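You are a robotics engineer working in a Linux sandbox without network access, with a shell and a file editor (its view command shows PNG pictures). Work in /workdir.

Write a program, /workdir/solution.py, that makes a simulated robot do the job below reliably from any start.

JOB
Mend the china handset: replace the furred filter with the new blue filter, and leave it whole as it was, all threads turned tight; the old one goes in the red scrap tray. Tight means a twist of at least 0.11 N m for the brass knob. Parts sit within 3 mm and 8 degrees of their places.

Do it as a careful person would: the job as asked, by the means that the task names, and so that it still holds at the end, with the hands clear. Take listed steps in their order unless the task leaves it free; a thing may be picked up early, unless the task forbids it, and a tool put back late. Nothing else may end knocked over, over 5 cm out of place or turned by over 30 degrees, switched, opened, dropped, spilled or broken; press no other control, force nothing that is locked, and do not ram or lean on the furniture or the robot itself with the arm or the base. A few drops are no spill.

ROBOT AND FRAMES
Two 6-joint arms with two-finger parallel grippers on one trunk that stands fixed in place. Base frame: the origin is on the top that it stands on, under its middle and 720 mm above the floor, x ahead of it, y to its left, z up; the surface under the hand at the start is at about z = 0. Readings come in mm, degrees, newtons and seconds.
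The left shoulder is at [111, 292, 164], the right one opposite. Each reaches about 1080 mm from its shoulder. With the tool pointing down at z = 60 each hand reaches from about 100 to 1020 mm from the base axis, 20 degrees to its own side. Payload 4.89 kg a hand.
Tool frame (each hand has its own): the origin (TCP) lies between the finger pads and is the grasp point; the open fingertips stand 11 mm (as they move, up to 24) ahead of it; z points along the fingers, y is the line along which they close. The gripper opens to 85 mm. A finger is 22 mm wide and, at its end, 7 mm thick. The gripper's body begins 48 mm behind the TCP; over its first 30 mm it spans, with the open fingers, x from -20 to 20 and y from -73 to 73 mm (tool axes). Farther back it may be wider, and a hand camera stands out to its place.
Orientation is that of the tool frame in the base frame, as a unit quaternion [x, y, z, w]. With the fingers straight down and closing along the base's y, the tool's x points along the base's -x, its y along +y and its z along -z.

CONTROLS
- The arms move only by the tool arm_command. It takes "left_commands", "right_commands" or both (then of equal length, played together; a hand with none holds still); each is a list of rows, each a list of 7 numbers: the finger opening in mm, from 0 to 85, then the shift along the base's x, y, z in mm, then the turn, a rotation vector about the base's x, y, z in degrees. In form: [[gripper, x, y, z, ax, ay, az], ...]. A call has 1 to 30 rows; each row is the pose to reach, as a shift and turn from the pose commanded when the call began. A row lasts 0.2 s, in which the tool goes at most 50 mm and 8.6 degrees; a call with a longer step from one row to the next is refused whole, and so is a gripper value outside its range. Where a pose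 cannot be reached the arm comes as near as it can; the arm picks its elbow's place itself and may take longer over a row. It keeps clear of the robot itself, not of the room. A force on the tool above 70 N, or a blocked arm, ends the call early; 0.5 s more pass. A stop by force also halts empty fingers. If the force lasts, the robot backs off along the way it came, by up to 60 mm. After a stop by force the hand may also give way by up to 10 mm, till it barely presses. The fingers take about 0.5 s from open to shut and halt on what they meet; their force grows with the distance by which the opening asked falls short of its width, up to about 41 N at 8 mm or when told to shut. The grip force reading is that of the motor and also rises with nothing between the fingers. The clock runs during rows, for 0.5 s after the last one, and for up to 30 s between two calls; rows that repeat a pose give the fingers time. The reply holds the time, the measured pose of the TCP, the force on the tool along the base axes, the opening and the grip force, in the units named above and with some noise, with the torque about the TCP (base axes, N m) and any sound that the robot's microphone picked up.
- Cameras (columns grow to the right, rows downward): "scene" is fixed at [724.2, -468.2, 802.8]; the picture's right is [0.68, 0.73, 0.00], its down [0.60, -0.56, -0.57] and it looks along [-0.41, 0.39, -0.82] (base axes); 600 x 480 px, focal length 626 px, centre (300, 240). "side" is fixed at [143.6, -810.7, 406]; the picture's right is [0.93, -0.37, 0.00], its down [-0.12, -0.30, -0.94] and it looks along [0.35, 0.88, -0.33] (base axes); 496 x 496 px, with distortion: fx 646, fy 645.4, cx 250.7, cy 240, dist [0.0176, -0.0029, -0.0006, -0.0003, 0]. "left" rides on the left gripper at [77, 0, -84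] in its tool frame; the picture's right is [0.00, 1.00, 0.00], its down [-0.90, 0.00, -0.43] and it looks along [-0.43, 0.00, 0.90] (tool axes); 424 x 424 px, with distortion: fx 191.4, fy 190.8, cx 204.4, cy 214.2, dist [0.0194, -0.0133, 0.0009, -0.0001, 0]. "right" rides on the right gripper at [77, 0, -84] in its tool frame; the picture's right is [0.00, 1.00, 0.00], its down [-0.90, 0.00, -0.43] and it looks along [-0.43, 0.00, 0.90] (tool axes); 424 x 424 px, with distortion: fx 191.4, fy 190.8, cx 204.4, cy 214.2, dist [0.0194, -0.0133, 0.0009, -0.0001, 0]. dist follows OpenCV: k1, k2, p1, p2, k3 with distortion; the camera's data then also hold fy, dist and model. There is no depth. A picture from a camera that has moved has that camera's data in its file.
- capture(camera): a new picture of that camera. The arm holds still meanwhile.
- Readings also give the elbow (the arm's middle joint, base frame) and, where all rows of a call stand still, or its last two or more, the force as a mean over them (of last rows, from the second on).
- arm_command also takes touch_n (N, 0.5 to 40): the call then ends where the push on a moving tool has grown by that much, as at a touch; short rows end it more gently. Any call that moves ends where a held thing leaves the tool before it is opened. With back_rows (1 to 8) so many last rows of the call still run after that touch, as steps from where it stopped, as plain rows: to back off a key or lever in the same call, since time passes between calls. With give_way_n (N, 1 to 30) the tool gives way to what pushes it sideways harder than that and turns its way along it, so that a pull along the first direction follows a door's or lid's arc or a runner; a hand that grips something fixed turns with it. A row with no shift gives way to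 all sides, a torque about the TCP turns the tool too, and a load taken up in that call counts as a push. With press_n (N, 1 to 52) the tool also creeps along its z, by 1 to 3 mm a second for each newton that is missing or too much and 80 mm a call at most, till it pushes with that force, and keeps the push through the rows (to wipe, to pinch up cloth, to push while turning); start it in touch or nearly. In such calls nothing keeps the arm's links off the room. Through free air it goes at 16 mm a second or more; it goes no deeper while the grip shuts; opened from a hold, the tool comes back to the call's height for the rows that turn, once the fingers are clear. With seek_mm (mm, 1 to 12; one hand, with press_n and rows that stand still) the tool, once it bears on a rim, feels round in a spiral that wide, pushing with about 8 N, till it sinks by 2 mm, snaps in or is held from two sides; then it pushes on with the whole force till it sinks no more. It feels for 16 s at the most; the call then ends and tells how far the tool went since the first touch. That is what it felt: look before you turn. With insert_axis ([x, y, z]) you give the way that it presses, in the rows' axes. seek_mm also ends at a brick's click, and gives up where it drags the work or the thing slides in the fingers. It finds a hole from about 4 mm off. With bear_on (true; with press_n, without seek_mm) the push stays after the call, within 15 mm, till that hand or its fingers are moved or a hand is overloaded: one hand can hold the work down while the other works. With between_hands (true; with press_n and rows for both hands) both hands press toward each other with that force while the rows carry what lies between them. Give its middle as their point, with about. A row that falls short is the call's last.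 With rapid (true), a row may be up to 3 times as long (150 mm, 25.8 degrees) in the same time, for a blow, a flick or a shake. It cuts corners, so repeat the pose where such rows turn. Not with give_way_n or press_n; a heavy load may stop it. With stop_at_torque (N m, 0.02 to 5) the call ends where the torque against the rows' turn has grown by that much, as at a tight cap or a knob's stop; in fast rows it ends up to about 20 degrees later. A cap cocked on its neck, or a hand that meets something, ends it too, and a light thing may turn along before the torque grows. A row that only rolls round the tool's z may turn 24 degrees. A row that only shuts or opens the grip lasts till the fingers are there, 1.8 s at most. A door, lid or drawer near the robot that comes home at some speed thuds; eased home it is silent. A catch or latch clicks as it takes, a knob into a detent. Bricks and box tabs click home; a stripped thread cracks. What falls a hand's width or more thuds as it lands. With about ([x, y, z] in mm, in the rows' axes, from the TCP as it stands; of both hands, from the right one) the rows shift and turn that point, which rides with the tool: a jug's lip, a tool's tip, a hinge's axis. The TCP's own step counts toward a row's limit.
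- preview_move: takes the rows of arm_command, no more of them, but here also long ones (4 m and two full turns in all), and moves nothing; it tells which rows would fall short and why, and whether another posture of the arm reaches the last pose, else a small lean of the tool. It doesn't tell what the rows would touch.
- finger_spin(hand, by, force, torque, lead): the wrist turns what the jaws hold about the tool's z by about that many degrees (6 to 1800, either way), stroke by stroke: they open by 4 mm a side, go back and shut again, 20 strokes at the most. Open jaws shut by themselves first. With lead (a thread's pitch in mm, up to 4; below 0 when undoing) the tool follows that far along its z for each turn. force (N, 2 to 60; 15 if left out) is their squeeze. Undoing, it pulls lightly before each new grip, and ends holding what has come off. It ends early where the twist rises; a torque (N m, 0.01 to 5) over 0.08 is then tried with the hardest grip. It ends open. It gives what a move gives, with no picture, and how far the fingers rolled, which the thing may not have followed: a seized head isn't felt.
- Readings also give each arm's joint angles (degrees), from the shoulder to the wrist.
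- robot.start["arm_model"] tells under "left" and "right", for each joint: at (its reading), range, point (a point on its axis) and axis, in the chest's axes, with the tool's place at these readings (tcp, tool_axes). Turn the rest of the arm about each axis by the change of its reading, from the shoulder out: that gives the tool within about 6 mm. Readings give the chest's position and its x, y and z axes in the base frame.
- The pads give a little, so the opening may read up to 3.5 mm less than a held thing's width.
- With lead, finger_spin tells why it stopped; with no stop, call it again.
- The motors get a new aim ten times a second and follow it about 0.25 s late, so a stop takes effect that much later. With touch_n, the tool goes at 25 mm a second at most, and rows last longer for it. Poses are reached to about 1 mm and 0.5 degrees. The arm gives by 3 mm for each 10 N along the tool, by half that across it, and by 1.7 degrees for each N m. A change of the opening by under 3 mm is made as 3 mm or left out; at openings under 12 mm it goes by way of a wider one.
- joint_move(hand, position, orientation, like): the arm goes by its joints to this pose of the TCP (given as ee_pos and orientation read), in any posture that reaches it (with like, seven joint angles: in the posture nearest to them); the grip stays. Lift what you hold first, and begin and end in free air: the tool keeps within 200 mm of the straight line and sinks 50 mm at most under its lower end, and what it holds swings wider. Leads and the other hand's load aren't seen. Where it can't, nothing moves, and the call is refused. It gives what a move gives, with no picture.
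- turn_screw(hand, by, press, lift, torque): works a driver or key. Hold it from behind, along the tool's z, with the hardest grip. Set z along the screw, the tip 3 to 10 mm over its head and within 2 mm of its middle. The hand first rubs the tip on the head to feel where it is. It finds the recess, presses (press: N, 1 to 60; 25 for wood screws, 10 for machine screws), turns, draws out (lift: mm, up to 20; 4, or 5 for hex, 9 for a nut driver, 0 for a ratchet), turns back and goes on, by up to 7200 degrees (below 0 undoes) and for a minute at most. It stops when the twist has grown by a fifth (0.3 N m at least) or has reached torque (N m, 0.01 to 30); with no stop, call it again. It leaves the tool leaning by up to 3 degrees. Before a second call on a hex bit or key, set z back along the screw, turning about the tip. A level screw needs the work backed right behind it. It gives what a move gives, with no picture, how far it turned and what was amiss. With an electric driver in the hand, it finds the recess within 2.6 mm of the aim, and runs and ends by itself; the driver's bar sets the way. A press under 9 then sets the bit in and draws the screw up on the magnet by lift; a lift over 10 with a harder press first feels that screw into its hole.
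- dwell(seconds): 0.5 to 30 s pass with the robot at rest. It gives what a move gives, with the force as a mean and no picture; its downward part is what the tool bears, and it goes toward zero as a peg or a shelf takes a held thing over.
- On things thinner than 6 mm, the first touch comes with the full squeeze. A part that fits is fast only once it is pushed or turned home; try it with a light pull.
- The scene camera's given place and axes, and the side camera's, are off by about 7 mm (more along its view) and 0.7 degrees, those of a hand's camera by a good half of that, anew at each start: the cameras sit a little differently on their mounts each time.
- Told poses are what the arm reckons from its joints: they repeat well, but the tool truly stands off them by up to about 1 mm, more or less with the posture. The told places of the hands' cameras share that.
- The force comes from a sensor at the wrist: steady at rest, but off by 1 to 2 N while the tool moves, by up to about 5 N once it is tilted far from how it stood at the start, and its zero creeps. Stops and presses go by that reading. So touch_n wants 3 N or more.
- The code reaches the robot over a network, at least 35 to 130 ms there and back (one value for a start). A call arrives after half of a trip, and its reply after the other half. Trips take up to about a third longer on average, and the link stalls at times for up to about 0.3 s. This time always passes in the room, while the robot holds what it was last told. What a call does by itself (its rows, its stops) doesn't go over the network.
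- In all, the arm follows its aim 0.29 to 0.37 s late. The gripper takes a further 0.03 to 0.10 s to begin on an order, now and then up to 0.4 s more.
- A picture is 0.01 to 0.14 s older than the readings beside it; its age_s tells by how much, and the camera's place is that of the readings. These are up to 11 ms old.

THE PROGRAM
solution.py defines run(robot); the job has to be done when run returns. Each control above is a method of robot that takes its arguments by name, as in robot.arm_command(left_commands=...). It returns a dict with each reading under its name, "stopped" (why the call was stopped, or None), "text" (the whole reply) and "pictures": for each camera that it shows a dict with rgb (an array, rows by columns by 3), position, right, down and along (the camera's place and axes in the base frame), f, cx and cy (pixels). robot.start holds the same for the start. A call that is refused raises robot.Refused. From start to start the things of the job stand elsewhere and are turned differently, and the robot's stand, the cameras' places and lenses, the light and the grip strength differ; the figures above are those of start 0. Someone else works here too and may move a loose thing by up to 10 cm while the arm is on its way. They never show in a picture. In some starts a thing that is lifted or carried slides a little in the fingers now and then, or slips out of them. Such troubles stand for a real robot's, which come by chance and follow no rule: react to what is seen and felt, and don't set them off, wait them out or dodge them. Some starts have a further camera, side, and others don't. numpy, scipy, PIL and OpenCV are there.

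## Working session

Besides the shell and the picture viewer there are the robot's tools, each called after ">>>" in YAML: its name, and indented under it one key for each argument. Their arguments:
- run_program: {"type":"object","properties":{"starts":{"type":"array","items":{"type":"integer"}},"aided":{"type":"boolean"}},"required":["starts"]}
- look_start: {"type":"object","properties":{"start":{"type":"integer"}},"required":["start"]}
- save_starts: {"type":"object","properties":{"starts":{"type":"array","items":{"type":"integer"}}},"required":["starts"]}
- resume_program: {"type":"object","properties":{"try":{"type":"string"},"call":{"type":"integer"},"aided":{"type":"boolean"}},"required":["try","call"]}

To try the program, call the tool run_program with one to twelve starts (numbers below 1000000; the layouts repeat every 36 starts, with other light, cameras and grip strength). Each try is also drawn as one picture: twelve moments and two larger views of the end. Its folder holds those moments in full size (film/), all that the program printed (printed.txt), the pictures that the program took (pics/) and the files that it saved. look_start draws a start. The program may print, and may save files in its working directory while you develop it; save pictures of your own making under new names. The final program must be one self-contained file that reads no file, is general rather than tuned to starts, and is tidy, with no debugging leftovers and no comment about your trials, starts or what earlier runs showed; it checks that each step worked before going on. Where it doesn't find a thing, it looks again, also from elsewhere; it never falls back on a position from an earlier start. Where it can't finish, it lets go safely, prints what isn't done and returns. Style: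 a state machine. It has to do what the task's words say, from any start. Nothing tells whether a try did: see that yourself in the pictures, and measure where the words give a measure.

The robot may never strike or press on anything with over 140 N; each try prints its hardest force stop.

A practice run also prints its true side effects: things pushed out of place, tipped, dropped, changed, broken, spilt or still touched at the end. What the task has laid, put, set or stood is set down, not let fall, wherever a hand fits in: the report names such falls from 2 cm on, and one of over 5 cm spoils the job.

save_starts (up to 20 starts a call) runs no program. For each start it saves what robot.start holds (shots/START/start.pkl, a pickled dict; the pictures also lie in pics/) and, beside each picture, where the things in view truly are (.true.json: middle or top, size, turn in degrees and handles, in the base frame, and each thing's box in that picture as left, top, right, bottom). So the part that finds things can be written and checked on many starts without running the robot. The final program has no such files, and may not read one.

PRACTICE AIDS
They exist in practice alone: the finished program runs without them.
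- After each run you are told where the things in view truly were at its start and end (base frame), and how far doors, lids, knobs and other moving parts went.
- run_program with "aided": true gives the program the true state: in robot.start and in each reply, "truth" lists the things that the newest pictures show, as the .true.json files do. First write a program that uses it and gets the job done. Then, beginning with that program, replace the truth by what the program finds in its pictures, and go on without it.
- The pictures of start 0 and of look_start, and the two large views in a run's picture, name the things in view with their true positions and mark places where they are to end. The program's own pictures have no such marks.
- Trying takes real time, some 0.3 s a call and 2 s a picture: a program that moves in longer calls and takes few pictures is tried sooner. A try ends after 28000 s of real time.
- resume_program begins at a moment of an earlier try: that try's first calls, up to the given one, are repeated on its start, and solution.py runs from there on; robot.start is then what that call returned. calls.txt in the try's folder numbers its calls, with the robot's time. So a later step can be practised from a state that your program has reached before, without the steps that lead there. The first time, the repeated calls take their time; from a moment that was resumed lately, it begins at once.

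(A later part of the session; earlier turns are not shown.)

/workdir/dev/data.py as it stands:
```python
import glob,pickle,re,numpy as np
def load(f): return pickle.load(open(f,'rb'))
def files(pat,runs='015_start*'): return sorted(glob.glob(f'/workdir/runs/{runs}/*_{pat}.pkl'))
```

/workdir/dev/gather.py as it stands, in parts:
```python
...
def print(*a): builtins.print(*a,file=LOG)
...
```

```bash
cd /workdir && cat dev/g_motion.py dev/gather.py; cat dev/vt.py
```

```text
import math, pickle
import cv2
import numpy as np
from scipy.spatial.transform import Rotation

DOWN = Rotation.from_quat([0, 1, 0, 0])
UP = np.array([0., 0., 1.])
BASES = {'left': np.array([60., 420.]), 'right': np.array([60., -420.])}
def heading(d): return np.array([math.cos(math.radians(d)), math.sin(math.radians(d)), 0.])
def attitude(yaw=0., lean=0., toward=None):
    return np.array([yaw, *(lean * heading((yaw if toward is None else toward) + 90)[:2])])
def rotation(att):
    return Rotation.from_rotvec([att[1], att[2], 0], degrees=True) * Rotation.from_euler('z', att[0], degrees=True) * DOWN
def tool_axis(att): return rotation(att).apply(UP)
def reach_of_tips(w): return math.sqrt(57.5 ** 2 - (w / 2 - 5.5) ** 2) - 33
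def at(p, z): return np.array([p[0], p[1], z], float)

class Arm:
    def __init__(self, robot, side):
        self.robot, self.side = robot, side
        self.read(robot.start); self.sync()
        self.opening = min(85., self.width)
    def read(self, reply):
        get = lambda key: reply[f'{self.side}_{key}']
        self.pos = np.array(get('ee_pos'), float)
        self.rot = Rotation.from_quat(get('orientation'))
        self.force, self.torque = np.array(get('contact_force')), np.array(get('torque'))
        self.width, self.squeeze, self.joints = get('gripper_width'), get('grasp_force'), get('joint angles')
        self.stopped = reply.get('stopped'); self.reply = reply
    def measured_attitude(self):
        tilt = Rotation.align_vectors([-self.rot.apply(UP)], [UP])[0]
        yaw = (tilt.inv() * self.rot * DOWN.inv()).as_rotvec(degrees=True)[2]
        rough = (self.joints[6] - self.joints[0]) * (1 if self.side == 'left' else -1)
        return np.array([yaw + 360 * round((rough - yaw) / 360), *tilt.as_rotvec(degrees=True)[:2]])
    def sync(self):
        self.aim, self.att = self.pos.copy(), self.measured_attitude()
    def row(self, pos, att):
        turn = (rotation(att) * rotation(self.att).inv()).as_rotvec(degrees=True)
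        return [float(v) for v in (self.opening, *(pos - self.aim), *turn)]
    def can_reach(self, *poses):
        reply = self.robot.preview_move(**{self.side + '_commands': [self.row(*p) for p in poses]})
        return 'fall short' not in reply['text']
    def go(self, *points, att=None, step=45., rest=1, **guards):
        att = self.att if att is None else att
        path, pos, now = [], self.aim, self.att
        for point in points:
            turn = np.linalg.norm(att - now)
            n = max(1, math.ceil(np.linalg.norm(point - pos) / step), math.ceil(turn / 8))
            path += [(pos + (point - pos) * k / n, now + (att - now) * k / n) for k in range(1, n + 1)]
            pos, now = point, att
        while path:
            size = 20 if np.abs(self.att - att).max() > 150 else 30 - rest
            part, path = path[:size], path[size:]
            rows = [self.row(*p) for p in part]
            self.read(self.robot.arm_command(**{self.side + '_commands': rows + rows[-1:] * rest}, **guards))
            if self.stopped or np.linalg.norm(self.pos - part[-1][0]) > 3:
                print('   !', self.side, (self.stopped or '')[:75], self.pos, np.round(part[-1][0],1), self.force)
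                self.sync()
                return False
            self.aim = part[-1][0] + 0.2 * (self.pos - part[-1][0])
            self.att = part[-1][1]
        return True
    def fingers(self, opening):
        self.opening = opening
        self.go(self.aim, rest=2)
NAMES={'knob':'brass knob','rose':'spray rose','black':'black nozzle disc','green':'green swirl disc','old':'furred filter','new':'blue filter','body':'china handset body','white':'white spares tray','red':'scrap'}
PART={'knob':(20,14.5,57),'rose':(58,31,26),'black':(50,9,44),'green':(47,9,35),'old':(44,9,26),'new':(44,9,26)}
LOG=open('log.txt','w',buffering=1)
import builtins
def print(*a): builtins.print(*a,file=LOG)
np.set_printoptions(suppress=True,precision=1)
def run(robot):
    L,Rr=Arm(robot,'left'),Arm(robot,'right')
    T={}; cnt=[0]; seen=set()
    def upd(o):
        seen.clear()
        for t in o.get('truth',[]):
            for k,n in NAMES.items():
                if t['name']==n:
                    T[k]=t; seen.add(k)
    def C(k): return np.array(T[k].get('centre',T[k].get('top')),float)
    def pic(arm,tag,cam=None):
        cam=cam or arm.side
        o=robot.capture(camera=cam); upd(o); cnt[0]+=1
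        pickle.dump({'pic':o['pictures'][cam],'read':{k:v for k,v in arm.reply.items() if k!='pictures'},'cap':{k:v for k,v in o.items() if k!='pictures'},'T':dict(T)},open(f'{cnt[0]:03d}_{tag}.pkl','wb'))
    def held(arm,k,tag):
        pic(arm,f'{tag}_{k}')
        print(f'  held {k} {tag} #{cnt[0]} t={arm.reply["time"]}',np.round(arm.rot.inv().apply(C(k)-arm.pos),1),'tilt',T[k]['tilt'],'w',arm.width,arm.squeeze)
        ok=arm.width>PART[k][0]-6 and arm.squeeze>10
        if not ok:
            print('  LOST',k,tag,arm.reply['text'][:300]); arm.fingers(85); arm.go(at(arm.aim,105)); arm.go(at(arm.aim,220),att=attitude()); pic(arm,'lost_'+k); print('  LOST at',k in seen,T[k])
        return ok
    upd(robot.start)
    Rr.go(at(Rr.aim,max(Rr.aim[2],320))-[60,0,0]) 
    if L.aim[1]<100:
        L.go(np.array([340,120,300.]),att=attitude()); Rr.go(np.array([340,-320,300.]),att=attitude())
    else:
        Rr.go(np.array([340,-320,300.]),att=attitude()); L.go(np.array([340,120,300.]),att=attitude())
    first={k:C(k) for k in T}
    def moved(tag):
        for k in T:
            if k not in first: first[k]=C(k)
            if np.linalg.norm(C(k)-first[k])>4 and k in('new','body','white','red'): print('  MOVED',tag,k,first[k],C(k),T[k]['yaw']); first[k]=C(k)
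    pic(L,'surveyL'); pic(Rr,'surveyR'); moved('survey')
    H=C('rose')
    L.go(at(H+[60,0,0],220)); pic(L,'cal0'); moved('cal0'); H=C('rose')
    for i,(yaw,z,off) in enumerate(((-90,105,20),(0,105,0),(90,105,20))):
        L.go(at(H+heading(yaw)*off,z),att=attitude(yaw)); pic(L,f'cal{i+1}'); moved('cal'); H=C('rose')
    L.go(at(H,130),att=attitude())
    a=T['body']['yaw']; P=at(H+heading(a)*132,13.5)
    Rr.opening=38
    for out in (0,8,15,22):
        att=attitude(a+180,15,a)+[0,*attitude(0,out,a+90)[1:]]; ax=tool_axis(att); rot=rotation(att)
        low=min(rot.apply([i,j,reach_of_tips(38)-reach_of_tips(27)])[2] for i in(-11,11) for j in(-26,26))
        depth=min(6,(13.5+low-1.5)/-ax[2])
        G=P+ax*(depth-reach_of_tips(27))
        if Rr.can_reach((G-ax*80,att),(G+ax*8,att)): break
    print('hold out',out,'depth',round(depth,1))
    Rr.go(G-ax*80,att=att); pic(L,'hold0'); moved('hold0'); Rr.go(G,step=20,touch_n=8); Rr.fingers(0); print('handle',Rr.width,Rr.squeeze,Rr.force)
    parked={}
    def spot(k):
        r=PART[k][0]/2
        w=T['white']; b=np.radians(w['yaw']); Rm=np.array([[np.cos(b),np.sin(b)],[-np.sin(b),np.cos(b)]])
        cands=sorted([(x,y) for x in range(85,195,5) for y in range(-30,330,5)]+[(x,y) for x in range(-120,-90,10) for y in range(-10,100,10) if H[0]+x>175],key=lambda p:np.hypot(*p))
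        foot=np.array([(i*(r+12),j*(r+28)) for i in(-1,0,1) for j in(-1,-.5,0,.5,1)])
        others={**{j:p for j,p in parked.items() if j!=k},**({'new':C('new')[:2]} if k!='new' else {})}
        for c in cands:
            p=H[:2]+c
            if (np.abs((p+foot-C('white')[:2])@Rm.T)<[70,60]).all(1).any() or np.linalg.norm(p-BASES['left'])<270: continue
            if all(abs(p[0]-u[0])>=r+PART[j][0]/2+16 or abs(p[1]-u[1])>=r+PART[j][0]/2+(44 if 'rose' in(j,k) else 32) for j,u in others.items()): 
                print('spot',k,c); return p
    def plan(k):
        w=T['white']; b=np.radians(w['yaw']); Rm=np.array([[np.cos(b),np.sin(b)],[-np.sin(b),np.cos(b)]])
        r=PART[k][0]/2; best=(-99,)
        for y in range(-120,121,5):
          for e in (0,-5,5,-10,10,-14,14):
           for gap in (6.5,3.5,2):
            Pts=np.array([C(k)+heading(y+90)*s*i+heading(y)*(j+e) for s in(1,-1) for i in(r+gap,r+gap+7.5) for j in(-11,0,11)])[:,:2]
            q=np.abs((Pts-C('white')[:2])@Rm.T)-[68.5,58.5]
            sd=np.hypot(*np.maximum(q,0).T)+np.minimum(q.max(1),0); cl=max(sd.min(),-sd.max())-1.5
            for l in(0,5,10,15,20,25):
                at_=attitude(y,l); W=C(k)+heading(y)*e-tool_axis(at_)*262
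                if np.linalg.norm(W[:2]-BASES['left'])>=260:
                    c2=min(cl-16*math.tan(math.radians(l))*0,gap)
                    sc=min(c2,3.5)*2+c2*.2-l*.1-abs(y)*.005-abs(e)*.15
                    if sc>best[0]: best=(sc,at_,e,gap,cl)
                    break
        return best[1:]
    def fetch(arm,k):
        d,h,_=PART[k]
        for tries in range(4):
            att,e,gap=attitude(),0,6.5
            if k=='new' and k not in parked:
                arm.go(at(arm.aim,max(arm.aim[2],105)),at(C('white')+[77,0,0],150),att=attitude()); pic(L,'tray'); moved('tray')
                att,e,gap,cl=plan(k); print('plan',att,e,gap,cl)
            ax=tool_axis(att)
            c=C(k); arm.opening=d+2*gap
            if np.linalg.norm(arm.aim[:2]-c[:2])>20: arm.go(at(arm.aim,max(arm.aim[2],105)),at(c,105),att=att)
            arm.go(at(c,c[2]+h/2)-ax*50,att=att); pic(arm,'look_'+k); moved('look')
            if np.linalg.norm(C(k)-c)>6: print('  MOVED look',k,c,C(k)); continue
            c=C(k); lift=(10 if k=='rose' else 1.2)+11*abs(math.sin(math.radians(np.hypot(*att[1:]))))
            G=at(c,c[2]-h/2+lift)-ax*reach_of_tips(d)+heading(att[0])*e
            arm.go(at(G,c[2]+h/2+8)-ax*reach_of_tips(d)*[0,0,1]); arm.go(G,step=8,touch_n=6)
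            if k=='knob' and c[2]>40: return True
            arm.fingers(0)
            if held(arm,k,'grip'): return 'ok' if e==0 and not att[1:].any() else 'odd'
    def rise(arm,k):
        arm.go(arm.aim+UP*(74-(C(k)[2]-PART[k][1]/2)),step=10); return held(arm,k,'lift')
    def put(arm,k,p,floor=0,att=None):
        d,h,_=PART[k]
        arm.go(at(p,arm.aim[2]),att=att)
        if not held(arm,k,'over'): return
        arm.go(arm.aim-UP*(T[k]['foot_top_z'][0]-floor-8))
        arm.go(arm.aim-UP*14,step=2.5,touch_n=4)
        if not held(arm,k,'low'): return
        arm.fingers(d+13); arm.go(at(arm.aim,C(k)[2]+h/2+50)); pic(arm,'put_'+k); print('  put',k,C(k),T[k]['tilt']); parked[k]=C(k)[:2]
        return True
    fetch(L,'knob')
    for i in range(4):
        L.read(robot.finger_spin(hand='left',by=-1800,force=30,lead=-1)); L.sync()
        print('undo',L.stopped,L.reply.get('fingers rolled'),L.reply.get('strokes'),L.pos,L.width,L.reply['time'])
        if L.stopped: break
    L.opening=0
    if not (held(L,'knob','off') and rise(L,'knob') and (L.go(L.aim,att=attitude()) or True) and put(L,'knob',spot('knob'))): parked['knob']=C('knob')[:2]
    for k in('rose','black','green','old'):
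        for tries in range(3):
            if not fetch(L,k): continue
            if tries==0: H=C(k)
            if rise(L,k) and put(L,k,spot(k)): break
    L.go(at(L.aim,105),at(H+[35,0,0],105)); pic(L,'bare')
    for k in('new','green','black','rose','knob'):
      for tries in range(5):
        d,h,seat=PART[k]
        how=fetch(L,k)
        if not how or not rise(L,k): continue
        lean=np.hypot(*L.att[1:]); att=attitude(0,lean)
        if how=='odd': put(L,k,spot(k),att=att); continue
        off=L.rot.inv().apply(C(k)-L.pos)
        L.go(at(H,74+h/2)+heading(att[0])*(20 if k=='knob' else 35)-rotation(att).apply(off),att=att)
        if not held(L,k,'aim'): continue
        if T[k]['tilt']>5: print('  TILTED'); put(L,k,spot(k)); continue
        L.go(L.aim+at(H-C(k),0),step=15)
        if not held(L,k,'above'): continue
        if k=='knob': break
        L.go(L.aim-UP*(T[k]['foot_top_z'][0]-seat+3),step=3,touch_n=5)
        if T[k]['foot_top_z'][0]>seat+3 and L.pos[2]-19-h/2>seat+8:
            print('  BLOCKED',L.pos); L.read(robot.arm_command(left_commands=[L.row(L.aim,L.att)]*3,press_n=6,seek_mm=4)); L.sync(); print('  seek',L.stopped,L.pos,L.reply['text'][:200])
        held(L,k,'seat'); print('  seat',k,C(k))
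        L.fingers(d+13); L.go(at(L.aim,105)); pic(L,'on_'+k); H=C(k) if abs(C(k)[2]-seat-h/2)<2 else H
        parked.pop(k,None); break
    L.go(L.aim-UP*20,step=1.5,touch_n=4); held(L,'knob','seat'); print(C('knob'))
    for i in range(7):
        L.read(robot.finger_spin(hand='left',by=720,force=25,lead=1,torque=0.2)); L.sync()
        print('do',L.stopped,L.reply.get('fingers rolled'),L.reply.get('strokes'),L.pos,L.width,L.att,L.reply['time'])
        if L.stopped: break
        if L.pos[2]<84: L.opening=L.width; L.go(at(L.aim,84))
    L.opening=34; L.go(at(L.aim,83.5),att=attitude(30))
    for rep in range(2):
        L.fingers(0); t0=L.torque[2]; y0=L.measured_attitude()[0]
        L.go(L.aim,att=L.att-[24,0,0],stop_at_torque=0.15); L.read(robot.dwell(seconds=0.5))
        print('tight',t0,L.torque,y0,L.measured_attitude()[0],Rr.force); L.sync(); L.fingers(34)
    L.go(at(L.aim,105)); L.go(L.aim,att=attitude()); pic(L,'done')
    L.go(at(L.aim,250),np.array([380,420,300.]))
    Rr.fingers(40); Rr.go(Rr.aim-tool_axis(Rr.att)*100); Rr.go(at(Rr.aim,150)+[40,0,0],att=attitude())
    for tries in range(3):
        if not fetch(Rr,'old') or not rise(Rr,'old'): continue
        p=C('red'); dv=p[:2]-BASES['right']; o=np.degrees(np.arctan2(dv[1],dv[0])); p=p+heading(o)*20
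        l=max(0,math.degrees(math.asin(min(1,(262-np.linalg.norm(dv)-20)/262)))) if np.linalg.norm(dv)<262 else 0
        att=attitude(o if l else 0,l); print('red lean',l)
        Rr.go(at(C('rose')+[110,-200,0],Rr.aim[2]))
        if put(Rr,'old',p-tool_axis(att)*18,4,att): break
    Rr.go(at(Rr.aim,150)); Rr.go(np.array([340,-320,300.]),att=attitude()); pic(Rr,'endR'); moved('end')
    print({k:(C(k).tolist(),T[k].get('tilt'),T[k]['yaw']) for k in T})
import sys,time; sys.path.insert(0,'/workdir/dev')
from data import *
exec(open('/workdir/src/a_head.py').read()+open('/workdir/src/b_vision.py').read())
np.set_printoptions(suppress=True,precision=2,linewidth=170)
PARTS={'knob':KNOB,'rose':ROSE,'black':NOZZLE,'green':SWIRL,'old':OLD,'new':NEW}
def top(t): return np.array([*t['centre'][:2],t['foot_top_z'][1]],float)
RUNS=sorted(glob.glob('/workdir/runs/015_start*'))
```

```bash
cd /workdir && cat dev/data.py dev/t1.py; for f in t3 t5 t7 t8 t9; do echo "#### $f"; cat dev/$f.py; done; ls runs/015_start14; cat runs/015_start14/log.txt; nproc
```

```text
import glob,pickle,re,numpy as np
def load(f): return pickle.load(open(f,'rb'))
def files(pat,runs='015_start*'): return sorted(glob.glob(f'/workdir/runs/{runs}/*_{pat}.pkl'))
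from vt import *
M={}
for d in RUNS:
    views,tops,S=[],[],[]
    for f in sorted(glob.glob(d+'/*_cal?.pkl')):
        o=load(f); v=View(o['pic'],np.zeros(6)); T=top(o['T']['rose'])
        t0=time.time(); b=v.blobs(ROSE,T,100); s=v.face(ROSE,b[0].top,16); S.append(s)
        views.append(v); tops.append(s.top)
    m,p,e=fit_mount(views,tops,57); print(d[-8:],m,p-T,round(e,2),round(time.time()-t0,2),np.array([s.score for s in S]),np.array([s.tilt for s in S])); M[d]=m
    S=[v.face(ROSE,p,4) for v in views]; print('      ',*[s.top-p for s in S])
pickle.dump(M,open('/tmp/mounts.pkl','wb'))
#### t3
from vt import *
from collections import defaultdict
M=pickle.load(open('/tmp/mounts.pkl','rb')); R=defaultdict(list)
for d in RUNS:
    for f in sorted(glob.glob(d+'/*.pkl')):
        m=re.search(r'_(look|put|on|grip|low|aim)_(rose|black|green|new)\.pkl',f)
        if not m: continue
        o=load(f); v=View(o['pic'],M[d]); k=m[2]; P=PARTS[k]; T=top(o['T'][k])
        s=v.face(P,T,4); R[k,m[1]].append([*(s.top-T),s.score,s.tilt])
        if s.score<.7: print(f[-34:],s)
for k,v in sorted(R.items()): v=np.array(v); print(k,len(v),'med',np.median(v,0),'sd',1.48*np.median(np.abs(v-np.median(v,0)),0),'min score',v[:,3].min().round(2),'max tilt',v[:,4].max().round(1))
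#### t5
from vt import *
from collections import defaultdict
M=pickle.load(open('/tmp/mounts.pkl','rb')); R=defaultdict(list)
BELOW={'green':NEW,'black':SWIRL,'rose':NOZZLE,'knob':ROSE}
def add(k,e,s): R[k].append([*e[:2],s])
for d in RUNS:
    def V(f): o=load(f); return o,View(o['pic'],M[d])
    line=[]
    for k in('new','green','black','rose','knob'):
        o,v=V(sorted(glob.glob(d+f'/*_aim_{k}.pkl'))[-1]); b=o['T']['body']; H=at(np.array(b['centre'])-72*heading(b['yaw']),66)
        s=v.post(H,3,8); add('stud '+k,s.top-H,s.score); line.append((s.top-H)[:2])
        if k in BELOW:
            P=BELOW[k]; f=v.face(P,at(H,P.seat+P.height)); add('stud-face '+k,s.top-f.top,f.score)
    for k in('rose','black','green','old'):
        o,v=V(sorted(glob.glob(d+f'/*_look_{k}.pkl'))[0]); P=PARTS[k]; T=top(o['T'][k]); s=v.post(at(T,66),3,8)
        if k!='old': f=v.face(P,T); add('look stud-face '+k,s.top-f.top,s.score)
        else: add('look stud old',s.top-T,s.score)
    for f in glob.glob(d+'/*_knob.pkl'):
        o,v=V(f); T=top(o['T']['knob']); T[2]=o['T']['knob']['centre'][2]+7.3; tag=f.split('_')[-2]
        if tag=='look': tag+=str(int(T[2]>40))
        b=v.blobs(KNOB,T,100); s=v.post(T,9.5,14.5); add('knob '+tag,s.top-T,s.score)
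        add('knobblob '+tag,b[0].top-T if b else np.zeros(2)+99,b[0].score if b else 0)
    for tag,k in(('surveyL','white'),('tray','white'),('surveyR','red')):
        o,v=V(glob.glob(d+f'/*_{tag}.pkl')[0]); t=o['T'][k]; T=np.array(t.get('centre',t.get('top')))
        if k=='red': v.remount(np.zeros(6))
        t0=time.time(); y=v.tray(k,T+[30,40,0],200); add(tag,(y.centre-T),(y.yaw-t['yaw']+90)%180-90)
print(time.time()-t0)
for k,v in sorted(R.items()): v=np.array(v); print(f'{k:22s}',len(v),'mean',v.mean(0),'sd',v.std(0),'min',v.min(0),'max',v.max(0))
#### t7
from vt import *
from collections import defaultdict
M=pickle.load(open('/tmp/mounts.pkl','rb')); R=defaultdict(list)
BELOW={'green':NEW,'black':SWIRL,'rose':NOZZLE,'knob':ROSE}
def stud(v,guess,ztip=65,sat=.6,back=2.):
    guess=at(guess,ztip)
    guess=v.post(guess,3,8).top
    u=at(v.position-guess,0); u/=np.linalg.norm(u)
    im=v.rgb[...,0]-v.rgb[...,2]
    P=guess+grid(7,.3); P=P[(beyond_segment(P,guess,guess+9*u)<6)&((P-guess)@u<back)]
    s=v.sample(im,P); d=beyond_segment(P,guess,guess+9*u)
    lo=np.median(s[d>4.5]); hi=np.median(s[d<2.5]); s=ramp(s,lo,lo+(hi-lo)*sat)
    b=v.blur(guess)
    f=least_squares(lambda p: s-.5+.5*np.tanh((beyond_segment(P,guess+at(p,0),guess+at(p,0)+9*u)-p[2])/b),[0,0,3.])
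    return guess+at(f.x,0),f.x[2]
if __name__=='__main__':
  C=[]
  for d in RUNS:
    def V(f): o=load(f); return o,View(o['pic'],M[d])
    for k in('new','green','black','rose','knob'):
        o,v=V(sorted(glob.glob(d+f'/*_aim_{k}.pkl'))[-1]); b=o['T']['body']; H=at(np.array(b['centre'])-72*heading(b['yaw']),66)+[0,-.45,0]
        ref=v.face(BELOW[k],at(H,BELOW[k].seat+BELOW[k].height)).top if k in BELOW else H
        C.append(('aim '+k,v,H,ref))
    for k in('rose','black','green'):
        o,v=V(sorted(glob.glob(d+f'/*_look_{k}.pkl'))[0]); T=top(o['T'][k]); C.append(('look '+k,v,T,v.face(PARTS[k],T).top))
  for kw in(dict(),dict(sat=1),dict(sat=.8,back=3),dict(sat=.8,back=1)):
    R=defaultdict(list)
    for k,v,H,ref in C: p,r=stud(v,H,**kw); R[k].append([*(p-ref)[:2],r])
    print(kw)
    for k,v in sorted(R.items()): v=np.array(v); print(f'  {k:12s}','mean',v.mean(0),'sd',v.std(0))
#### t8
from vt import *
from t7 import stud
M=pickle.load(open('/tmp/mounts.pkl','rb')); out=[]
BELOW={'green':NEW,'black':SWIRL,'rose':NOZZLE,'knob':ROSE}
for d in RUNS:
    def V(f): o=load(f); return o,View(o['pic'],M[d])
    log=open(d+'/log.txt').read()
    for k in('new','green','black','rose','knob'):
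        o,v=V(sorted(glob.glob(d+f'/*_aim_{k}.pkl'))[-1]); b=o['T']['body']; H=at(np.array(b['centre'])-72*heading(b['yaw']),66)+[0,-.45,0]
        S=stud(v,H)[0]+[.5,-.1,0]
        ref=v.face(BELOW[k],at(H,BELOW[k].seat+BELOW[k].height)).top if k in BELOW else S
        if k=='knob': S=ref
        o,v=V(sorted(glob.glob(d+f'/*_above_{k}.pkl'))[-1]); T=top(o['T'][k]); P=PARTS[k]
        T[2]=o['read']['left_ee_pos'][2]-reach_of(P)-P.grip+P.height if 0 else T[2]
        s=v.face(P,T,3) if k!='knob' else v.post(T,9.5,14.5)
        seg=log[log.rindex(f'held {k} above'):log.rindex(f'held {k} seat')]
        out.append((round(float(apart(s.top,S)),2),k,d[-5:],(s.top-S)[:2],(s.top-ref)[:2],'BLOCKED' in seg))
for x in sorted(out,key=lambda x:x[0]): print(*x)
#### t9
from vt import *
from PIL import Image
M=pickle.load(open('/tmp/mounts.pkl','rb')); a=[];b=[]
for d in RUNS:
    for tag,n in(('put_old',0),('tray',0),('look_old',-1),('put_old',-1),('endR',0)):
        o=load(sorted(glob.glob(d+f'/*_{tag}.pkl'))[n]); right=n<0 or tag=='endR'
        v=View(o['pic'],np.zeros(6) if right else M[d]); T=top(o['T']['old'])
        B=v.blobs(OLD,T,150); print(d[-5:],tag,[(round(float(x.score),2),int(apart(x.top,T))) for x in B],end=' | ')
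        G=T+grid(61,1)[:122,:122]
        im=np.dstack([v.sample(v.rgb[...,c],G) for c in range(3)]).astype(np.uint8); m=np.dstack([v.sample(v.colours['speckled'],G)*255]*3).astype(np.uint8)
        a.append(np.hstack([im,m]))
    print()
Image.fromarray(np.vstack([np.hstack(a[i:i+5]) for i in range(0,50,5)])).save('/tmp/m.png')
001_surveyL.pkl
002_surveyR.pkl
003_cal0.pkl
004_cal1.pkl
005_cal2.pkl
006_cal3.pkl
007_hold0.pkl
008_look_knob.pkl
009_off_knob.pkl
010_lift_knob.pkl
011_over_knob.pkl
012_low_knob.pkl
013_put_knob.pkl
014_look_rose.pkl
015_grip_rose.pkl
016_lift_rose.pkl
017_over_rose.pkl
018_low_rose.pkl
019_put_rose.pkl
020_look_black.pkl
021_grip_black.pkl
022_lift_black.pkl
023_over_black.pkl
024_low_black.pkl
025_put_black.pkl
026_look_green.pkl
027_grip_green.pkl
028_lift_green.pkl
029_over_green.pkl
030_low_green.pkl
031_put_green.pkl
032_look_old.pkl
033_grip_old.pkl
034_lift_old.pkl
035_over_old.pkl
036_low_old.pkl
037_put_old.pkl
038_bare.pkl
039_tray.pkl
040_look_new.pkl
041_grip_new.pkl
042_lift_new.pkl
043_over_new.pkl
044_low_new.pkl
045_put_new.pkl
046_look_new.pkl
047_grip_new.pkl
048_lift_new.pkl
049_aim_new.pkl
050_above_new.pkl
051_seat_new.pkl
052_on_new.pkl
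053_look_green.pkl
054_grip_green.pkl
055_lift_green.pkl
056_aim_green.pkl
057_above_green.pkl
058_seat_green.pkl
059_on_green.pkl
060_look_black.pkl
061_grip_black.pkl
062_lift_black.pkl
063_aim_black.pkl
064_above_black.pkl
065_seat_black.pkl
066_on_black.pkl
067_look_rose.pkl
068_grip_rose.pkl
069_lift_rose.pkl
070_aim_rose.pkl
071_above_rose.pkl
072_seat_rose.pkl
073_on_rose.pkl
074_look_knob.pkl
075_grip_knob.pkl
076_lift_knob.pkl
077_aim_knob.pkl
078_above_knob.pkl
079_seat_knob.pkl
080_done.pkl
081_look_old.pkl
082_grip_old.pkl
083_lift_old.pkl
084_over_old.pkl
085_low_old.pkl
086_put_old.pkl
087_endR.pkl
calls.txt
film
film.png
log.txt
pics
printed.txt
solution.py
hold out 0 depth 6
handle 26.9 41.8 [-0.6  0.7  0.3]
undo None -830.0 6 [298.3  42.   84.9] 30.9 100.2
undo None -900.0 6 [297.7  41.7  86.8] 30.9 173.2
undo it has come off its thread and is still held -540.0 4 [297.4  42.3  92.9] 20.1 218.6
  held knob off #9 t=218.6 [ 0.2  0.4 17.9] tilt 1 w 20.1 41.8
  held knob lift #10 t=219.7 [ 0.1  0.2 17.1] tilt 1 w 20.1 41.7
spot knob (85, 0)
  held knob over #11 t=224.8 [-0.8 -0.1 17. ] tilt 0 w 20.1 42.4
   ! left stopped in row 6 (left hand): the force on the tool changed by as much as w [383.1  41.6  24.7] [383.   42.1  19. ] [0.  0.6 0.9]
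  held knob low #12 t=227.9 [-0.9  0.3 17.7] tilt 0 w 20.1 42.2
  put knob [384.  42.   7.] 0
  held rose grip #15 t=238.1 [-0.3 -0.2 14.3] tilt 0 w 58.1 41.4
  held rose lift #16 t=240.0 [-0.  -0.2 14.7] tilt 0 w 58.1 41.7
spot rose (-100, 0)
  held rose over #17 t=241.6 [ 0.4  0.1 14.3] tilt 0 w 58.1 41.9
   ! left stopped in row 6 (left hand): the force on the tool changed by as much as w [198.   42.1  30.1] [198.   42.1  24.5] [0.4 1.3 1.2]
  held rose low #18 t=244.7 [ 0.  -0.  14.1] tilt 0 w 58.1 41.0
  put rose [198.  42.  16.] 0
  held black grip #21 t=254.7 [ 0.3  0.4 18.2] tilt 0 w 50.0 41.7
  held black lift #22 t=256.3 [ 1.   0.3 19.1] tilt 0 w 50.0 41.5
spot black (120, 70)
  held black over #23 t=258.1 [ 0.3  0.  18.6] tilt 0 w 50.0 41.4
   ! left stopped in row 6 (left hand): the force on the tool changed by as much as w [418.2 111.1  23. ] [417.9 111.8  17.4] [0.6 0.3 0.9]
  held black low #24 t=261.2 [ 1.2 -0.2 18. ] tilt 0 w 50.0 41.2
  put black [417. 111.   5.] 0
  held green grip #27 t=271.4 [-0.1 -0.2 18.5] tilt 0 w 46.9 41.2
  held green lift #28 t=273.2 [-0.3 -0.4 18.7] tilt 0 w 46.9 41.5
spot green (140, -15)
  held green over #29 t=275.0 [ 0.5 -0.3 18.3] tilt 0 w 46.9 41.8
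   ! left stopped in row 6 (left hand): the force on the tool changed by as much as w [438.5  26.9  23.3] [438.1  27.1  17.7] [ 0.8 -0.2  0.7]
  held green low #30 t=278.2 [ 0.6  0.2 18.3] tilt 0 w 46.9 41.5
  put green [438.  27.   5.] 0
  held old grip #33 t=288.4 [-0.3 -0.4 19.1] tilt 0 w 43.9 42.1
  held old lift #34 t=290.4 [ 0.6 -0.5 19.5] tilt 0 w 43.9 41.9
spot old (120, 150)
  held old over #35 t=292.4 [-0.3 -0.2 19.3] tilt 0 w 43.9 41.3
   ! left stopped in row 6 (left hand): the force on the tool changed by as much as w [417.8 191.9  24. ] [417.9 192.   18.3] [-0.3 -0.2  0.5]
  held old low #36 t=295.5 [ 0.8  0.  19. ] tilt 0 w 43.9 41.4
  put old [417. 192.   5.] 0
plan [-50.   0.   0.] 14 3.5 2.299576506531416
  held new grip #41 t=310.9 [14.5 -0.9 19.1] tilt 0 w 40.8 41.8
  held new lift #42 t=313.3 [14.5 -0.4 19.2] tilt 0 w 40.8 41.0
spot new (185, 65)
  held new over #43 t=315.7 [14.9 -0.5 19.6] tilt 3 w 40.8 41.3
   ! left stopped in row 6 (left hand): the force on the tool changed by as much as w [483.  107.   24.8] [483.  106.9  20. ] [0.3 0.7 0.5]
  held new low #44 t=318.9 [15.   0.1 19.8] tilt 2 w 40.8 41.3
  put new [468. 107.   5.] 0
  MOVED look new [290. 256.   9.] [468. 107.   5.] -155.0
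  held new grip #47 t=327.0 [ 0.3 -0.  19.1] tilt 0 w 41.1 41.9
  held new lift #48 t=329.5 [ 0.1 -0.2 19.7] tilt 0 w 41.1 41.3
  held new aim #49 t=331.3 [ 0.2 -0.4 19.9] tilt 0 w 41.1 41.3
  held new above #50 t=332.9 [ 0.4 -0.2 19.7] tilt 0 w 41.1 41.9
   ! left stopped in row 18 (left hand): the force on the tool changed by as much as  [298.3  42.   50.1] [298.2  42.2  47.1] [0.1 1.  0.8]
  held new seat #51 t=337.2 [ 0.3 -0.1 19.1] tilt 0 w 40.8 41.5
  seat new [298.  42.  31.]
  MOVED look new [468. 107.   5.] [298.  42.  31.] -156.0
  held green grip #54 t=348.3 [ 0.1  0.4 18.9] tilt 0 w 46.9 41.3
  held green lift #55 t=350.9 [-0.3  0.2 19. ] tilt 0 w 46.9 42.2
  held green aim #56 t=352.4 [-0.4 -0.  18.5] tilt 0 w 45.9 38.1
  held green above #57 t=354.0 [-0.2 -0.1 18.4] tilt 0 w 45.9 38.2
   ! left stopped in row 16 (left hand): the force on the tool changed by as much as  [297.7  42.3  57.6] [297.7  41.9  54.5] [0.  1.1 2. ]
  held green seat #58 t=357.9 [-0.3 -0.2 17.6] tilt 0 w 45.9 37.7
  seat green [298.  42.  40.]
  held black grip #61 t=368.3 [ 0.   0.3 18.2] tilt 0 w 50.0 41.5
  held black lift #62 t=370.9 [-0.6  0.1 18.4] tilt 0 w 50.0 41.4
  held black aim #63 t=372.5 [ 0.1 -0.2 18.1] tilt 0 w 50.0 41.9
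  held black above #64 t=374.1 [-0.5 -0.3 18.9] tilt 0 w 50.0 41.4
   ! left stopped in row 12 (left hand): the force on the tool changed by as much as  [298.1  41.8  67. ] [298.4  42.1  63.9] [0.3 0.4 1.5]
  held black seat #65 t=377.2 [-0.9  0.3 18. ] tilt 0 w 50.0 41.5
  seat black [299.  42.  49.]
  held rose grip #68 t=387.5 [-0.1  0.4 13.8] tilt 0 w 58.1 41.6
  held rose lift #69 t=390.1 [ 0.4 -0.3 13.8] tilt 0 w 58.1 41.5
  held rose aim #70 t=391.9 [-0.1  0.1 14.1] tilt 0 w 58.1 41.6
  held rose above #71 t=393.4 [ 0.4 -0.2 14.2] tilt 0 w 58.1 41.9
   ! left stopped in row 18 (left hand): the force on the tool changed by as much as  [297.5  41.   55.8] [297.5  41.3  53.2] [0.6 1.2 0.9]
  held rose seat #72 t=397.7 [-0.5 -0.1 13.8] tilt 0 w 58.1 42.3
  seat rose [298.  41.  42.]
  held knob grip #75 t=407.7 [ 0.4 -0.3 18.7] tilt 0 w 20.1 41.5
  held knob lift #76 t=410.3 [ 1.  -0.1 18.4] tilt 0 w 20.1 42.1
  held knob aim #77 t=411.7 [ 0.7  0.  18.3] tilt 0 w 20.1 41.7
  held knob above #78 t=413.1 [ 0.6 -0.2 18.4] tilt 0 w 20.1 42.0
   ! left stopped in row 10 (left hand): the force on the tool changed by as much as  [298.9  41.3  88.7] [298.8  41.1  79.5] [0.3 1.4 0.6]
  held knob seat #79 t=415.7 [ 0.9 -0.3 18.7] tilt 0 w 20.1 41.7
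[298.  41.  70.]
do None 720.0 5 [297.6  41.4  86.2] 30.9 [-180.3   -0.5    0.3] 458.0
do None 720.0 5 [297.4  41.2  83. ] 30.9 [-180.3    0.1    0.8] 508.8
do the twist at the wrist rose to the torque asked for 686.0 6 [298.2  41.   81.9] 30.9 [-140.     0.1    0.8] 568.9
   ! left stopped in row 3 (left hand): the torque grew by the amount asked; the comm [297.5  41.2  83.5] [297.9  41.1  83.5] [0.8 1.7 0.1]
tight -0.05 [-0.1  0.1 -0. ] 30.017827353317386 11.250120181395932 [-0.6  0.7  0.3]
   ! left stopped in row 2 (left hand): the torque grew by the amount asked; the comm [297.4  41.2  83.5] [297.5  41.2  83.5] [-0.6  1.4  0.6]
tight 0.14 [ 0.1 -0.   0.1] 11.250120181395932 10.668880074063456 [-0.6  0.7  0.3]
  held old grip #82 t=607.1 [-0.4  0.6 18.8] tilt 0 w 43.9 42.5
  held old lift #83 t=609.7 [-0.1  0.2 19.1] tilt 0 w 43.9 41.8
red lean 0
  held old over #84 t=614.2 [-0.6  0.1 19.4] tilt 0 w 43.9 41.1
   ! right stopped in row 6 (right hand): the force on the tool changed by as much as  [ 353.6 -333.2   27.7] [ 353.  -333.2   22. ] [-0.1  0.7  1.1]
  held old low #85 t=617.4 [-0.4  0.3 18.7] tilt 0 w 43.9 41.7
  put old [ 354. -333.    9.] 0
{'body': ([297.0, -31.0, 33.0], 0, -90.0), 'new': ([298.0, 41.0, 31.0], 0, -157.0), 'rose': ([297.0, 41.0, 42.0], 0, -90.0), 'knob': ([297.0, 41.0, 64.0], 0, -96.0), 'red': ([334.0, -339.0, 4.0], None, -124.0), 'white': ([321.0, 212.0, 8.0], 0, -91.0), 'black': ([298.0, 42.0, 49.0], 0, -90.0), 'green': ([298.0, 42.0, 40.0], 0, -79.0), 'old': ([354.0, -333.0, 9.0], 0, -90.0)}
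2
```

View /workdir/start0/pics/000_scene.png

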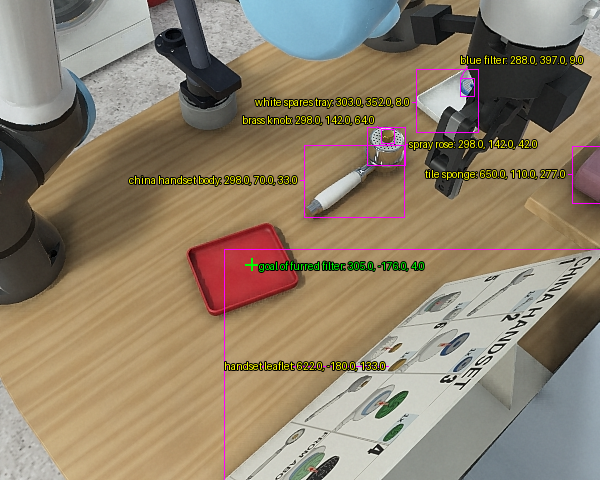

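```bash
cd /workdir && for d in runs/015_start*; do echo "== $d"; grep -E "^(tight|do |plan|hold out|red lean)|MOVED look (green|rose|black|knob|old)|BLOCKED|LOST|TILTED" $d/log.txt | cut -c1-150; tail -1 $d/log.txt | grep -oE "'(rose|black|green|knob|body)': \(\[[^)]*\)" | tr '\n' ' '; echo; done
```

```text
== runs/015_start101
hold out 15 depth 3.8
plan [0. 0. 0.] 0 6.5 10.041283023385915
plan [0. 0. 0.] 0 6.5 9.113475446870211
  BLOCKED [195.8 -58.8  88.9]
do None 720.0 5 [193.4 -56.7  86. ] 29.5 [-180.2   -0.1    0.3] 456.3
do None 720.0 5 [193.  -56.5  83.2] 29.5 [-179.7    0.5    0.8] 505.6
do None 720.0 5 [192.7 -56.8  81.3] 30.2 [-179.9    0.9    0.5] 555.8
do the twist at the wrist rose to the torque asked for 0.0 2 [192.6 -56.8  84.4] 29.9 [-195.3    0.7    0.7] 569.1
tight 0.01 [-0.1 -0.  -0.1] 30.017827353317372 27.87802871931774 [ 0.9 -0.1  1.8]
tight -0.09 [-0.1 -0.  -0.1] 27.766836072617608 26.48760404867657 [ 0.9 -0.1  1.8]
red lean 14.277359968314581
'body': ([195.0, -129.0, 33.0], 0, -88.0) 'rose': ([192.0, -57.0, 42.0], 0, -91.0) 'knob': ([193.0, -57.0, 64.0], 0, -43.0) 'black': ([193.0, -57.0, 49.0], 0, -89.0) 'green': ([192.0, -56.0, 40.0], 0, -88.0) 
== runs/015_start14
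hold out 0 depth 6
plan [-50.   0.   0.] 14 3.5 2.299576506531416
do None 720.0 5 [297.6  41.4  86.2] 30.9 [-180.3   -0.5    0.3] 458.0
do None 720.0 5 [297.4  41.2  83. ] 30.9 [-180.3    0.1    0.8] 508.8
do the twist at the wrist rose to the torque asked for 686.0 6 [298.2  41.   81.9] 30.9 [-140.     0.1    0.8] 568.9
tight -0.05 [-0.1  0.1 -0. ] 30.017827353317386 11.250120181395932 [-0.6  0.7  0.3]
tight 0.14 [ 0.1 -0.   0.1] 11.250120181395932 10.668880074063456 [-0.6  0.7  0.3]
red lean 0
'body': ([297.0, -31.0, 33.0], 0, -90.0) 'rose': ([297.0, 41.0, 42.0], 0, -90.0) 'knob': ([297.0, 41.0, 64.0], 0, -96.0) 'black': ([298.0, 42.0, 49.0], 0, -90.0) 'green': ([298.0, 42.0, 40.0], 0, -79.0) 
== runs/015_start36
hold out 0 depth 6
plan [-85.   19.9   1.7] 0 3.5 3.726285301240104
do None 720.0 5 [298.7 142.4  86.3] 30.8 [-179.8    0.1    0.6] 457.9
do None 720.0 5 [297.8 142.4  83.4] 30.8 [-180.     0.3   -0.1] 507.9
do the twist at the wrist rose to the torque asked for 665.0 6 [297.8 142.9  82.9] 30.4 [-119.3    0.1   -0.5] 567.4
tight -0.02 [-0.1 -0.  -0.1] 30.2689500441106 15.62836171223898 [0.8 0.1 0.3]
tight 0.02 [-0.1 -0.  -0. ] 15.62836171223898 11.934075246781632 [0.8 0.1 0.3]
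red lean 0
'body': ([297.0, 71.0, 33.0], 0, -90.0) 'rose': ([297.0, 143.0, 42.0], 0, -90.0) 'knob': ([297.0, 143.0, 64.0], 0, -97.0) 'black': ([298.0, 143.0, 49.0], 0, -91.0) 'green': ([298.0, 143.0, 40.0], 0, -91.0) 
== runs/015_start40
hold out 15 depth 3.8
plan [0. 0. 0.] 0 6.5 38.0
  BLOCKED [194.2 -58.   87.2]
  BLOCKED [195.8 -57.8  87.4]
  BLOCKED [194.4 -58.3  86.7]
do None 720.0 5 [193.  -58.4  86. ] 30.8 [-179.9    0.7    0.5] 464.7
do None 720.0 5 [192.3 -58.3  84.4] 30.8 [-180.5    1.1   -0.1] 513.1
do the twist at the wrist rose to the torque asked for 673.0 6 [192.6 -57.9  81.4] 29.9 [-117.6    1.1   -0.3] 570.0
tight -0.01 [-0.1  0.  -0.1] 29.545447919038608 14.931948133663385 [-0.1 -0.4  1.6]
tight -0.04 [-0.  -0.1 -0.1] 14.931948133663385 13.667344687534552 [-0.1 -0.4  1.6]
red lean 11.79399093121748
'body': ([195.0, -130.0, 33.0], 0, -88.0) 'rose': ([193.0, -58.0, 42.0], 0, -90.0) 'knob': ([192.0, -58.0, 64.0], 0, -96.0) 'green': ([194.0, -58.0, 40.0], 0, -88.0) 'black': ([194.0, -58.0, 49.0], 0, -88.0) 
== runs/015_start43
hold out 15 depth 3.8
plan [0. 0. 0.] 0 6.5 29.638260451032565
  BLOCKED [193.3 -58.8  86.9]
do None 720.0 5 [192.2 -56.3  85.7] 29.6 [-180.3   -0.6    0.5] 435.6
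do None 720.0 5 [191.4 -56.9  83.4] 30.3 [-180.1    0.3    0.7] 483.4
do None 720.0 5 [191.2 -56.9  81.8] 30.0 [-180.7    0.7    1. ] 532.6
do the twist at the wrist rose to the torque asked for 9.0 2 [191.3 -56.8  83.3] 28.9 [-15.6   0.6   1.3] 554.1
tight -0.08 [ 0.2  0.1 -0.1] 30.12846788723394 26.349853214502048 [ 0.4 -0.8  0.9]
tight 0.01 [ 0.2  0.  -0.2] 26.349853214502048 24.48571914500558 [ 0.4 -0.8  0.9]
red lean 20.778548560930588
'body': ([194.0, -128.0, 33.0], 0, -88.0) 'rose': ([191.0, -57.0, 42.0], 0, -93.0) 'knob': ([192.0, -57.0, 64.0], 0, -87.0) 'black': ([192.0, -56.0, 49.0], 0, -89.0) 'green': ([192.0, -57.0, 40.0], 0, -88.0) 
== runs/015_start47
hold out 0 depth 6
plan [75. -0.  0.] 5 3.5 3.5872125584333006
  BLOCKED [248.6  -8.   87.7]
do None 720.0 5 [247.   -7.1  85.7] 30.8 [-180.5    0.5    0.5] 466.4
do None 720.0 5 [247.2  -6.9  83.7] 30.8 [-180.2    0.5    0.1] 516.3
do None 720.0 5 [246.8  -7.3  82.1] 30.8 [-179.8    0.5   -0.3] 567.2
do the twist at the wrist rose to the torque asked for 40.0 2 [246.7  -7.1  82.7] 29.9 [14.3  0.4 -0.3] 590.2
tight -0.04 [-0.1  0.1 -0.1] 29.796374508640042 15.514851572358074 [ 0.4 -1.8  0.7]
tight -0.04 [0.1 0.1 0. ] 15.51485157235807 14.250032697803597 [ 0.4 -1.8  0.7]
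red lean 0
'body': ([247.0, -79.0, 33.0], 0, -90.0) 'rose': ([246.0, -7.0, 42.0], 0, -90.0) 'knob': ([247.0, -7.0, 64.0], 0, -96.0) 'black': ([247.0, -6.0, 49.0], 0, -90.0) 'green': ([247.0, -7.0, 40.0], 0, -90.0) 
== runs/015_start55
hold out 0 depth 6
plan [0. 0. 0.] 0 6.5 29.204943327582946
  BLOCKED [248.1  -8.8  77.5]
do None 720.0 5 [245.7  -7.1  85.6] 30.8 [-180.1   -0.3    0.2] 449.5
do None 720.0 5 [246.   -7.2  83.4] 30.8 [-180.1    0.2    0.3] 499.9
do the twist at the wrist rose to the torque asked for 670.0 6 [246.   -7.5  81.6] 30.0 [-118.9    0.4    0.6] 559.1
tight 0.01 [ 0.  -0.  -0.1] 29.907129506378997 11.021953910015629 [ 0.2 -0.3  0.3]
tight -0.05 [-0.  -0.1 -0. ] 11.021953910015629 6.766575234563453 [ 0.2 -0.3  0.3]
red lean 0
'body': ([247.0, -79.0, 33.0], 0, -90.0) 'rose': ([246.0, -8.0, 42.0], 0, -90.0) 'knob': ([246.0, -7.0, 64.0], 0, -99.0) 'black': ([246.0, -7.0, 49.0], 0, -85.0) 'green': ([246.0, -7.0, 40.0], 0, -90.0) 
== runs/015_start58
hold out 0 depth 6
plan [ 0.  0. 10.] 0 6.5 29.514478054772425
  BLOCKED [299.1  42.1  88. ]
  MOVED look green [461. 128.   5.] [542. 147.   5.]
  BLOCKED [300.7  41.5  87. ]
  BLOCKED [298.4  41.2  86.3]
do None 720.0 5 [295.9  43.6  85.8] 30.4 [-179.8   -0.5    0.5] 501.4
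do None 720.0 5 [295.2  43.7  82.7] 29.2 [-179.7   -0.     0.6] 551.8
do the twist at the wrist rose to the torque asked for 672.0 6 [295.5  43.1  81.3] 29.2 [-122.1    0.     0.4] 612.8
tight 0.01 [ 0.2  0.1 -0.1] 30.017827353317372 29.183912403930833 [0.7 0.5 1. ]
tight 0.0 [ 0.3  0.  -0.1] 29.32374032420546 28.128073426291053 [0.7 0.5 1. ]
red lean 0
'body': ([296.0, -28.0, 33.0], 0, -89.0) 'rose': ([296.0, 43.0, 42.0], 0, -90.0) 'knob': ([295.0, 43.0, 64.0], 0, -105.0) 'black': ([296.0, 44.0, 49.0], 0, -90.0) 'green': ([296.0, 43.0, 40.0], 0, -88.0) 
== runs/015_start64
hold out 0 depth 6
plan [15. -0.  0.] 0 6.5 9.02730722538712
  MOVED look rose [388.  -7.  16.] [388. -67.  16.]
do None 720.0 5 [248.8  -8.1  86.2] 30.7 [-180.3    0.3    0.5] 457.0
do None 720.0 5 [248.8  -8.3  83. ] 30.7 [-180.1    0.9    0.1] 507.8
do None 720.0 5 [248.3  -8.4  81.5] 30.7 [-179.7    0.3   -0.1] 560.0
do the twist at the wrist rose to the torque asked for 37.0 2 [248.2  -8.4  83.4] 29.9 [18.8  0.7 -0. ] 583.0
tight -0.03 [ 0.1  0.  -0.1] 29.796374508640042 17.248457472675653 [-0.2 -0.1 -0.2]
tight -0.1 [ 0.1  0.1 -0. ] 17.24845747267565 16.211587163912068 [-0.2 -0.1 -0.2]
red lean 10.475237253438312
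'body': ([248.0, -80.0, 33.0], 0, -90.0) 'rose': ([248.0, -8.0, 42.0], 0, -90.0) 'knob': ([248.0, -8.0, 64.0], 0, -95.0) 'black': ([249.0, -8.0, 49.0], 0, -90.0) 'green': ([249.0, -8.0, 40.0], 0, -90.0) 
== runs/015_start69
hold out 15 depth 3.8
plan [45. -0.  0.] 0 6.5 8.593114701510068
do None 720.0 5 [193.3 -58.3  86.2] 30.7 [-180.     0.5    0.1] 423.9
do None 720.0 5 [194.5 -58.2  83.3] 30.7 [-180.     0.7   -0.6] 471.8
do None 720.0 5 [194.3 -58.2  81.4] 30.5 [-180.8    0.2   -0.6] 521.6
do the twist at the wrist rose to the torque asked for 9.0 2 [194.1 -58.4  84. ] 29.3 [-22.8   0.6  -0.5] 542.4
tight 0.01 [ 0.1  0.1 -0.1] 30.017827353317372 19.45193135235293 [ 1.6 -0.6 -0.4]
tight 0.09 [ 0.   0.1 -0. ] 19.45193135235293 17.13517981149288 [ 1.6 -0.6 -0.4]
red lean 22.504476342302986
'body': ([196.0, -130.0, 33.0], 0, -88.0) 'rose': ([194.0, -59.0, 42.0], 0, -78.0) 'knob': ([194.0, -58.0, 64.0], 0, -92.0) 'black': ([195.0, -58.0, 49.0], 0, -80.0) 'green': ([195.0, -58.0, 40.0], 0, -88.0) 
```

```bash
cd /workdir && python3 -c "
import pickle
s=pickle.load(open('shots/0/start.pkl','rb'))
print(s.keys()); print(s['arm_model']['left'] if 'arm_model' in s else None)
import json
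for t in json.load(open([__import__('glob').glob('shots/0/pics/*scene.true.json')][0][0])): print(t)
"; sed -n 1,400p dev/e9.py | head -40; ls runs/01[0-4]*/printed.txt
```

```text
dict_keys(['stopped', 'text', 'time', 'left_ee_pos', 'left_orientation', 'left_contact_force', 'left_torque', 'left_gripper_width', 'left_grasp_force', 'left_joint angles', 'left_elbow', 'right_ee_pos', 'right_orientation', 'right_contact_force', 'right_torque', 'right_gripper_width', 'right_grasp_force', 'right_joint angles', 'right_elbow', 'chest position', 'chest axes', 'pictures', 'arm_model'])
{'at': [-21.56, -8.92, 0.01, 101.76, 92.86, 89.95, -21.58], 'range': [[-170.0, 170.0], [-95.0, 112.0], [0.0, 0.0], [2.0, 164.0], [-66.0, 273.0], [-170.0, 170.0], [-175.0, 175.0]], 'point': [[60.0, 420.0, 0.0], [110.7, 291.7, 0.0], [110.7, 291.7, 0.0], [1.3, 389.3, 419.9], [365.4, 533.1, 400.5], [412.1, 415.0, 400.5], [505.1, 451.7, 300.5]], 'axis': [[0.0, 0.0, -1.0], [-0.3674, 0.9301, 0.0], [0.0, 0.0, 0.0], [-0.3674, 0.9301, 0.0], [0.3674, -0.9301, 0.0], [0.9301, 0.3674, 0.0004], [-0.0006, 0.0006, 1.0]], 'slides': [False, False, False, False, False, False, False], 'tcp': [505.2, 451.6, 158.5], 'tool_axes': [[-1.0, 0.0004, -0.0006], [0.0004, 1.0, -0.0006], [0.0006, -0.0006, -1.0]]}
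time_s
things
def run(robot):
    r = R(robot)
    r.grip['left']=30
    def ky():
        o=robot.capture(camera='left')
        return [(t['yaw'],t['centre']) for t in o['truth'] if t['name']=='brass knob']
    def turn(a,g=0):
        n=max(1,math.ceil(abs(a)/3))
        rows=[[g,0,0,0,0,0,-a*k/n] for k in range(1,n+1)]
        o=robot.arm_command(left_commands=rows+[rows[-1]]*3)
        print(a,'j7',o['left_joint angles'][6],'tz',o['left_torque'],o['left_contact_force'],'R',o['right_contact_force'],o['right_torque'],o['left_gripper_width'],o['stopped'],[l for l in o['text'].split('\n') if not l.startswith(('left', 'right', 'time', 'chest'))])
    turn(0,30); turn(0); print(ky())
    for k in range(8): turn(-4)
    print(ky())
    for k in range(6): turn(-15)
    print(ky())
    for k in range(28):
        turn(8)
        if k%4==3: print(ky())
runs/010_start0/printed.txt
runs/011_start0/printed.txt
runs/012_start4/printed.txt
runs/013_start14/printed.txt
runs/013_start4/printed.txt
runs/014_start14/printed.txt
runs/014_start4/printed.txt
```

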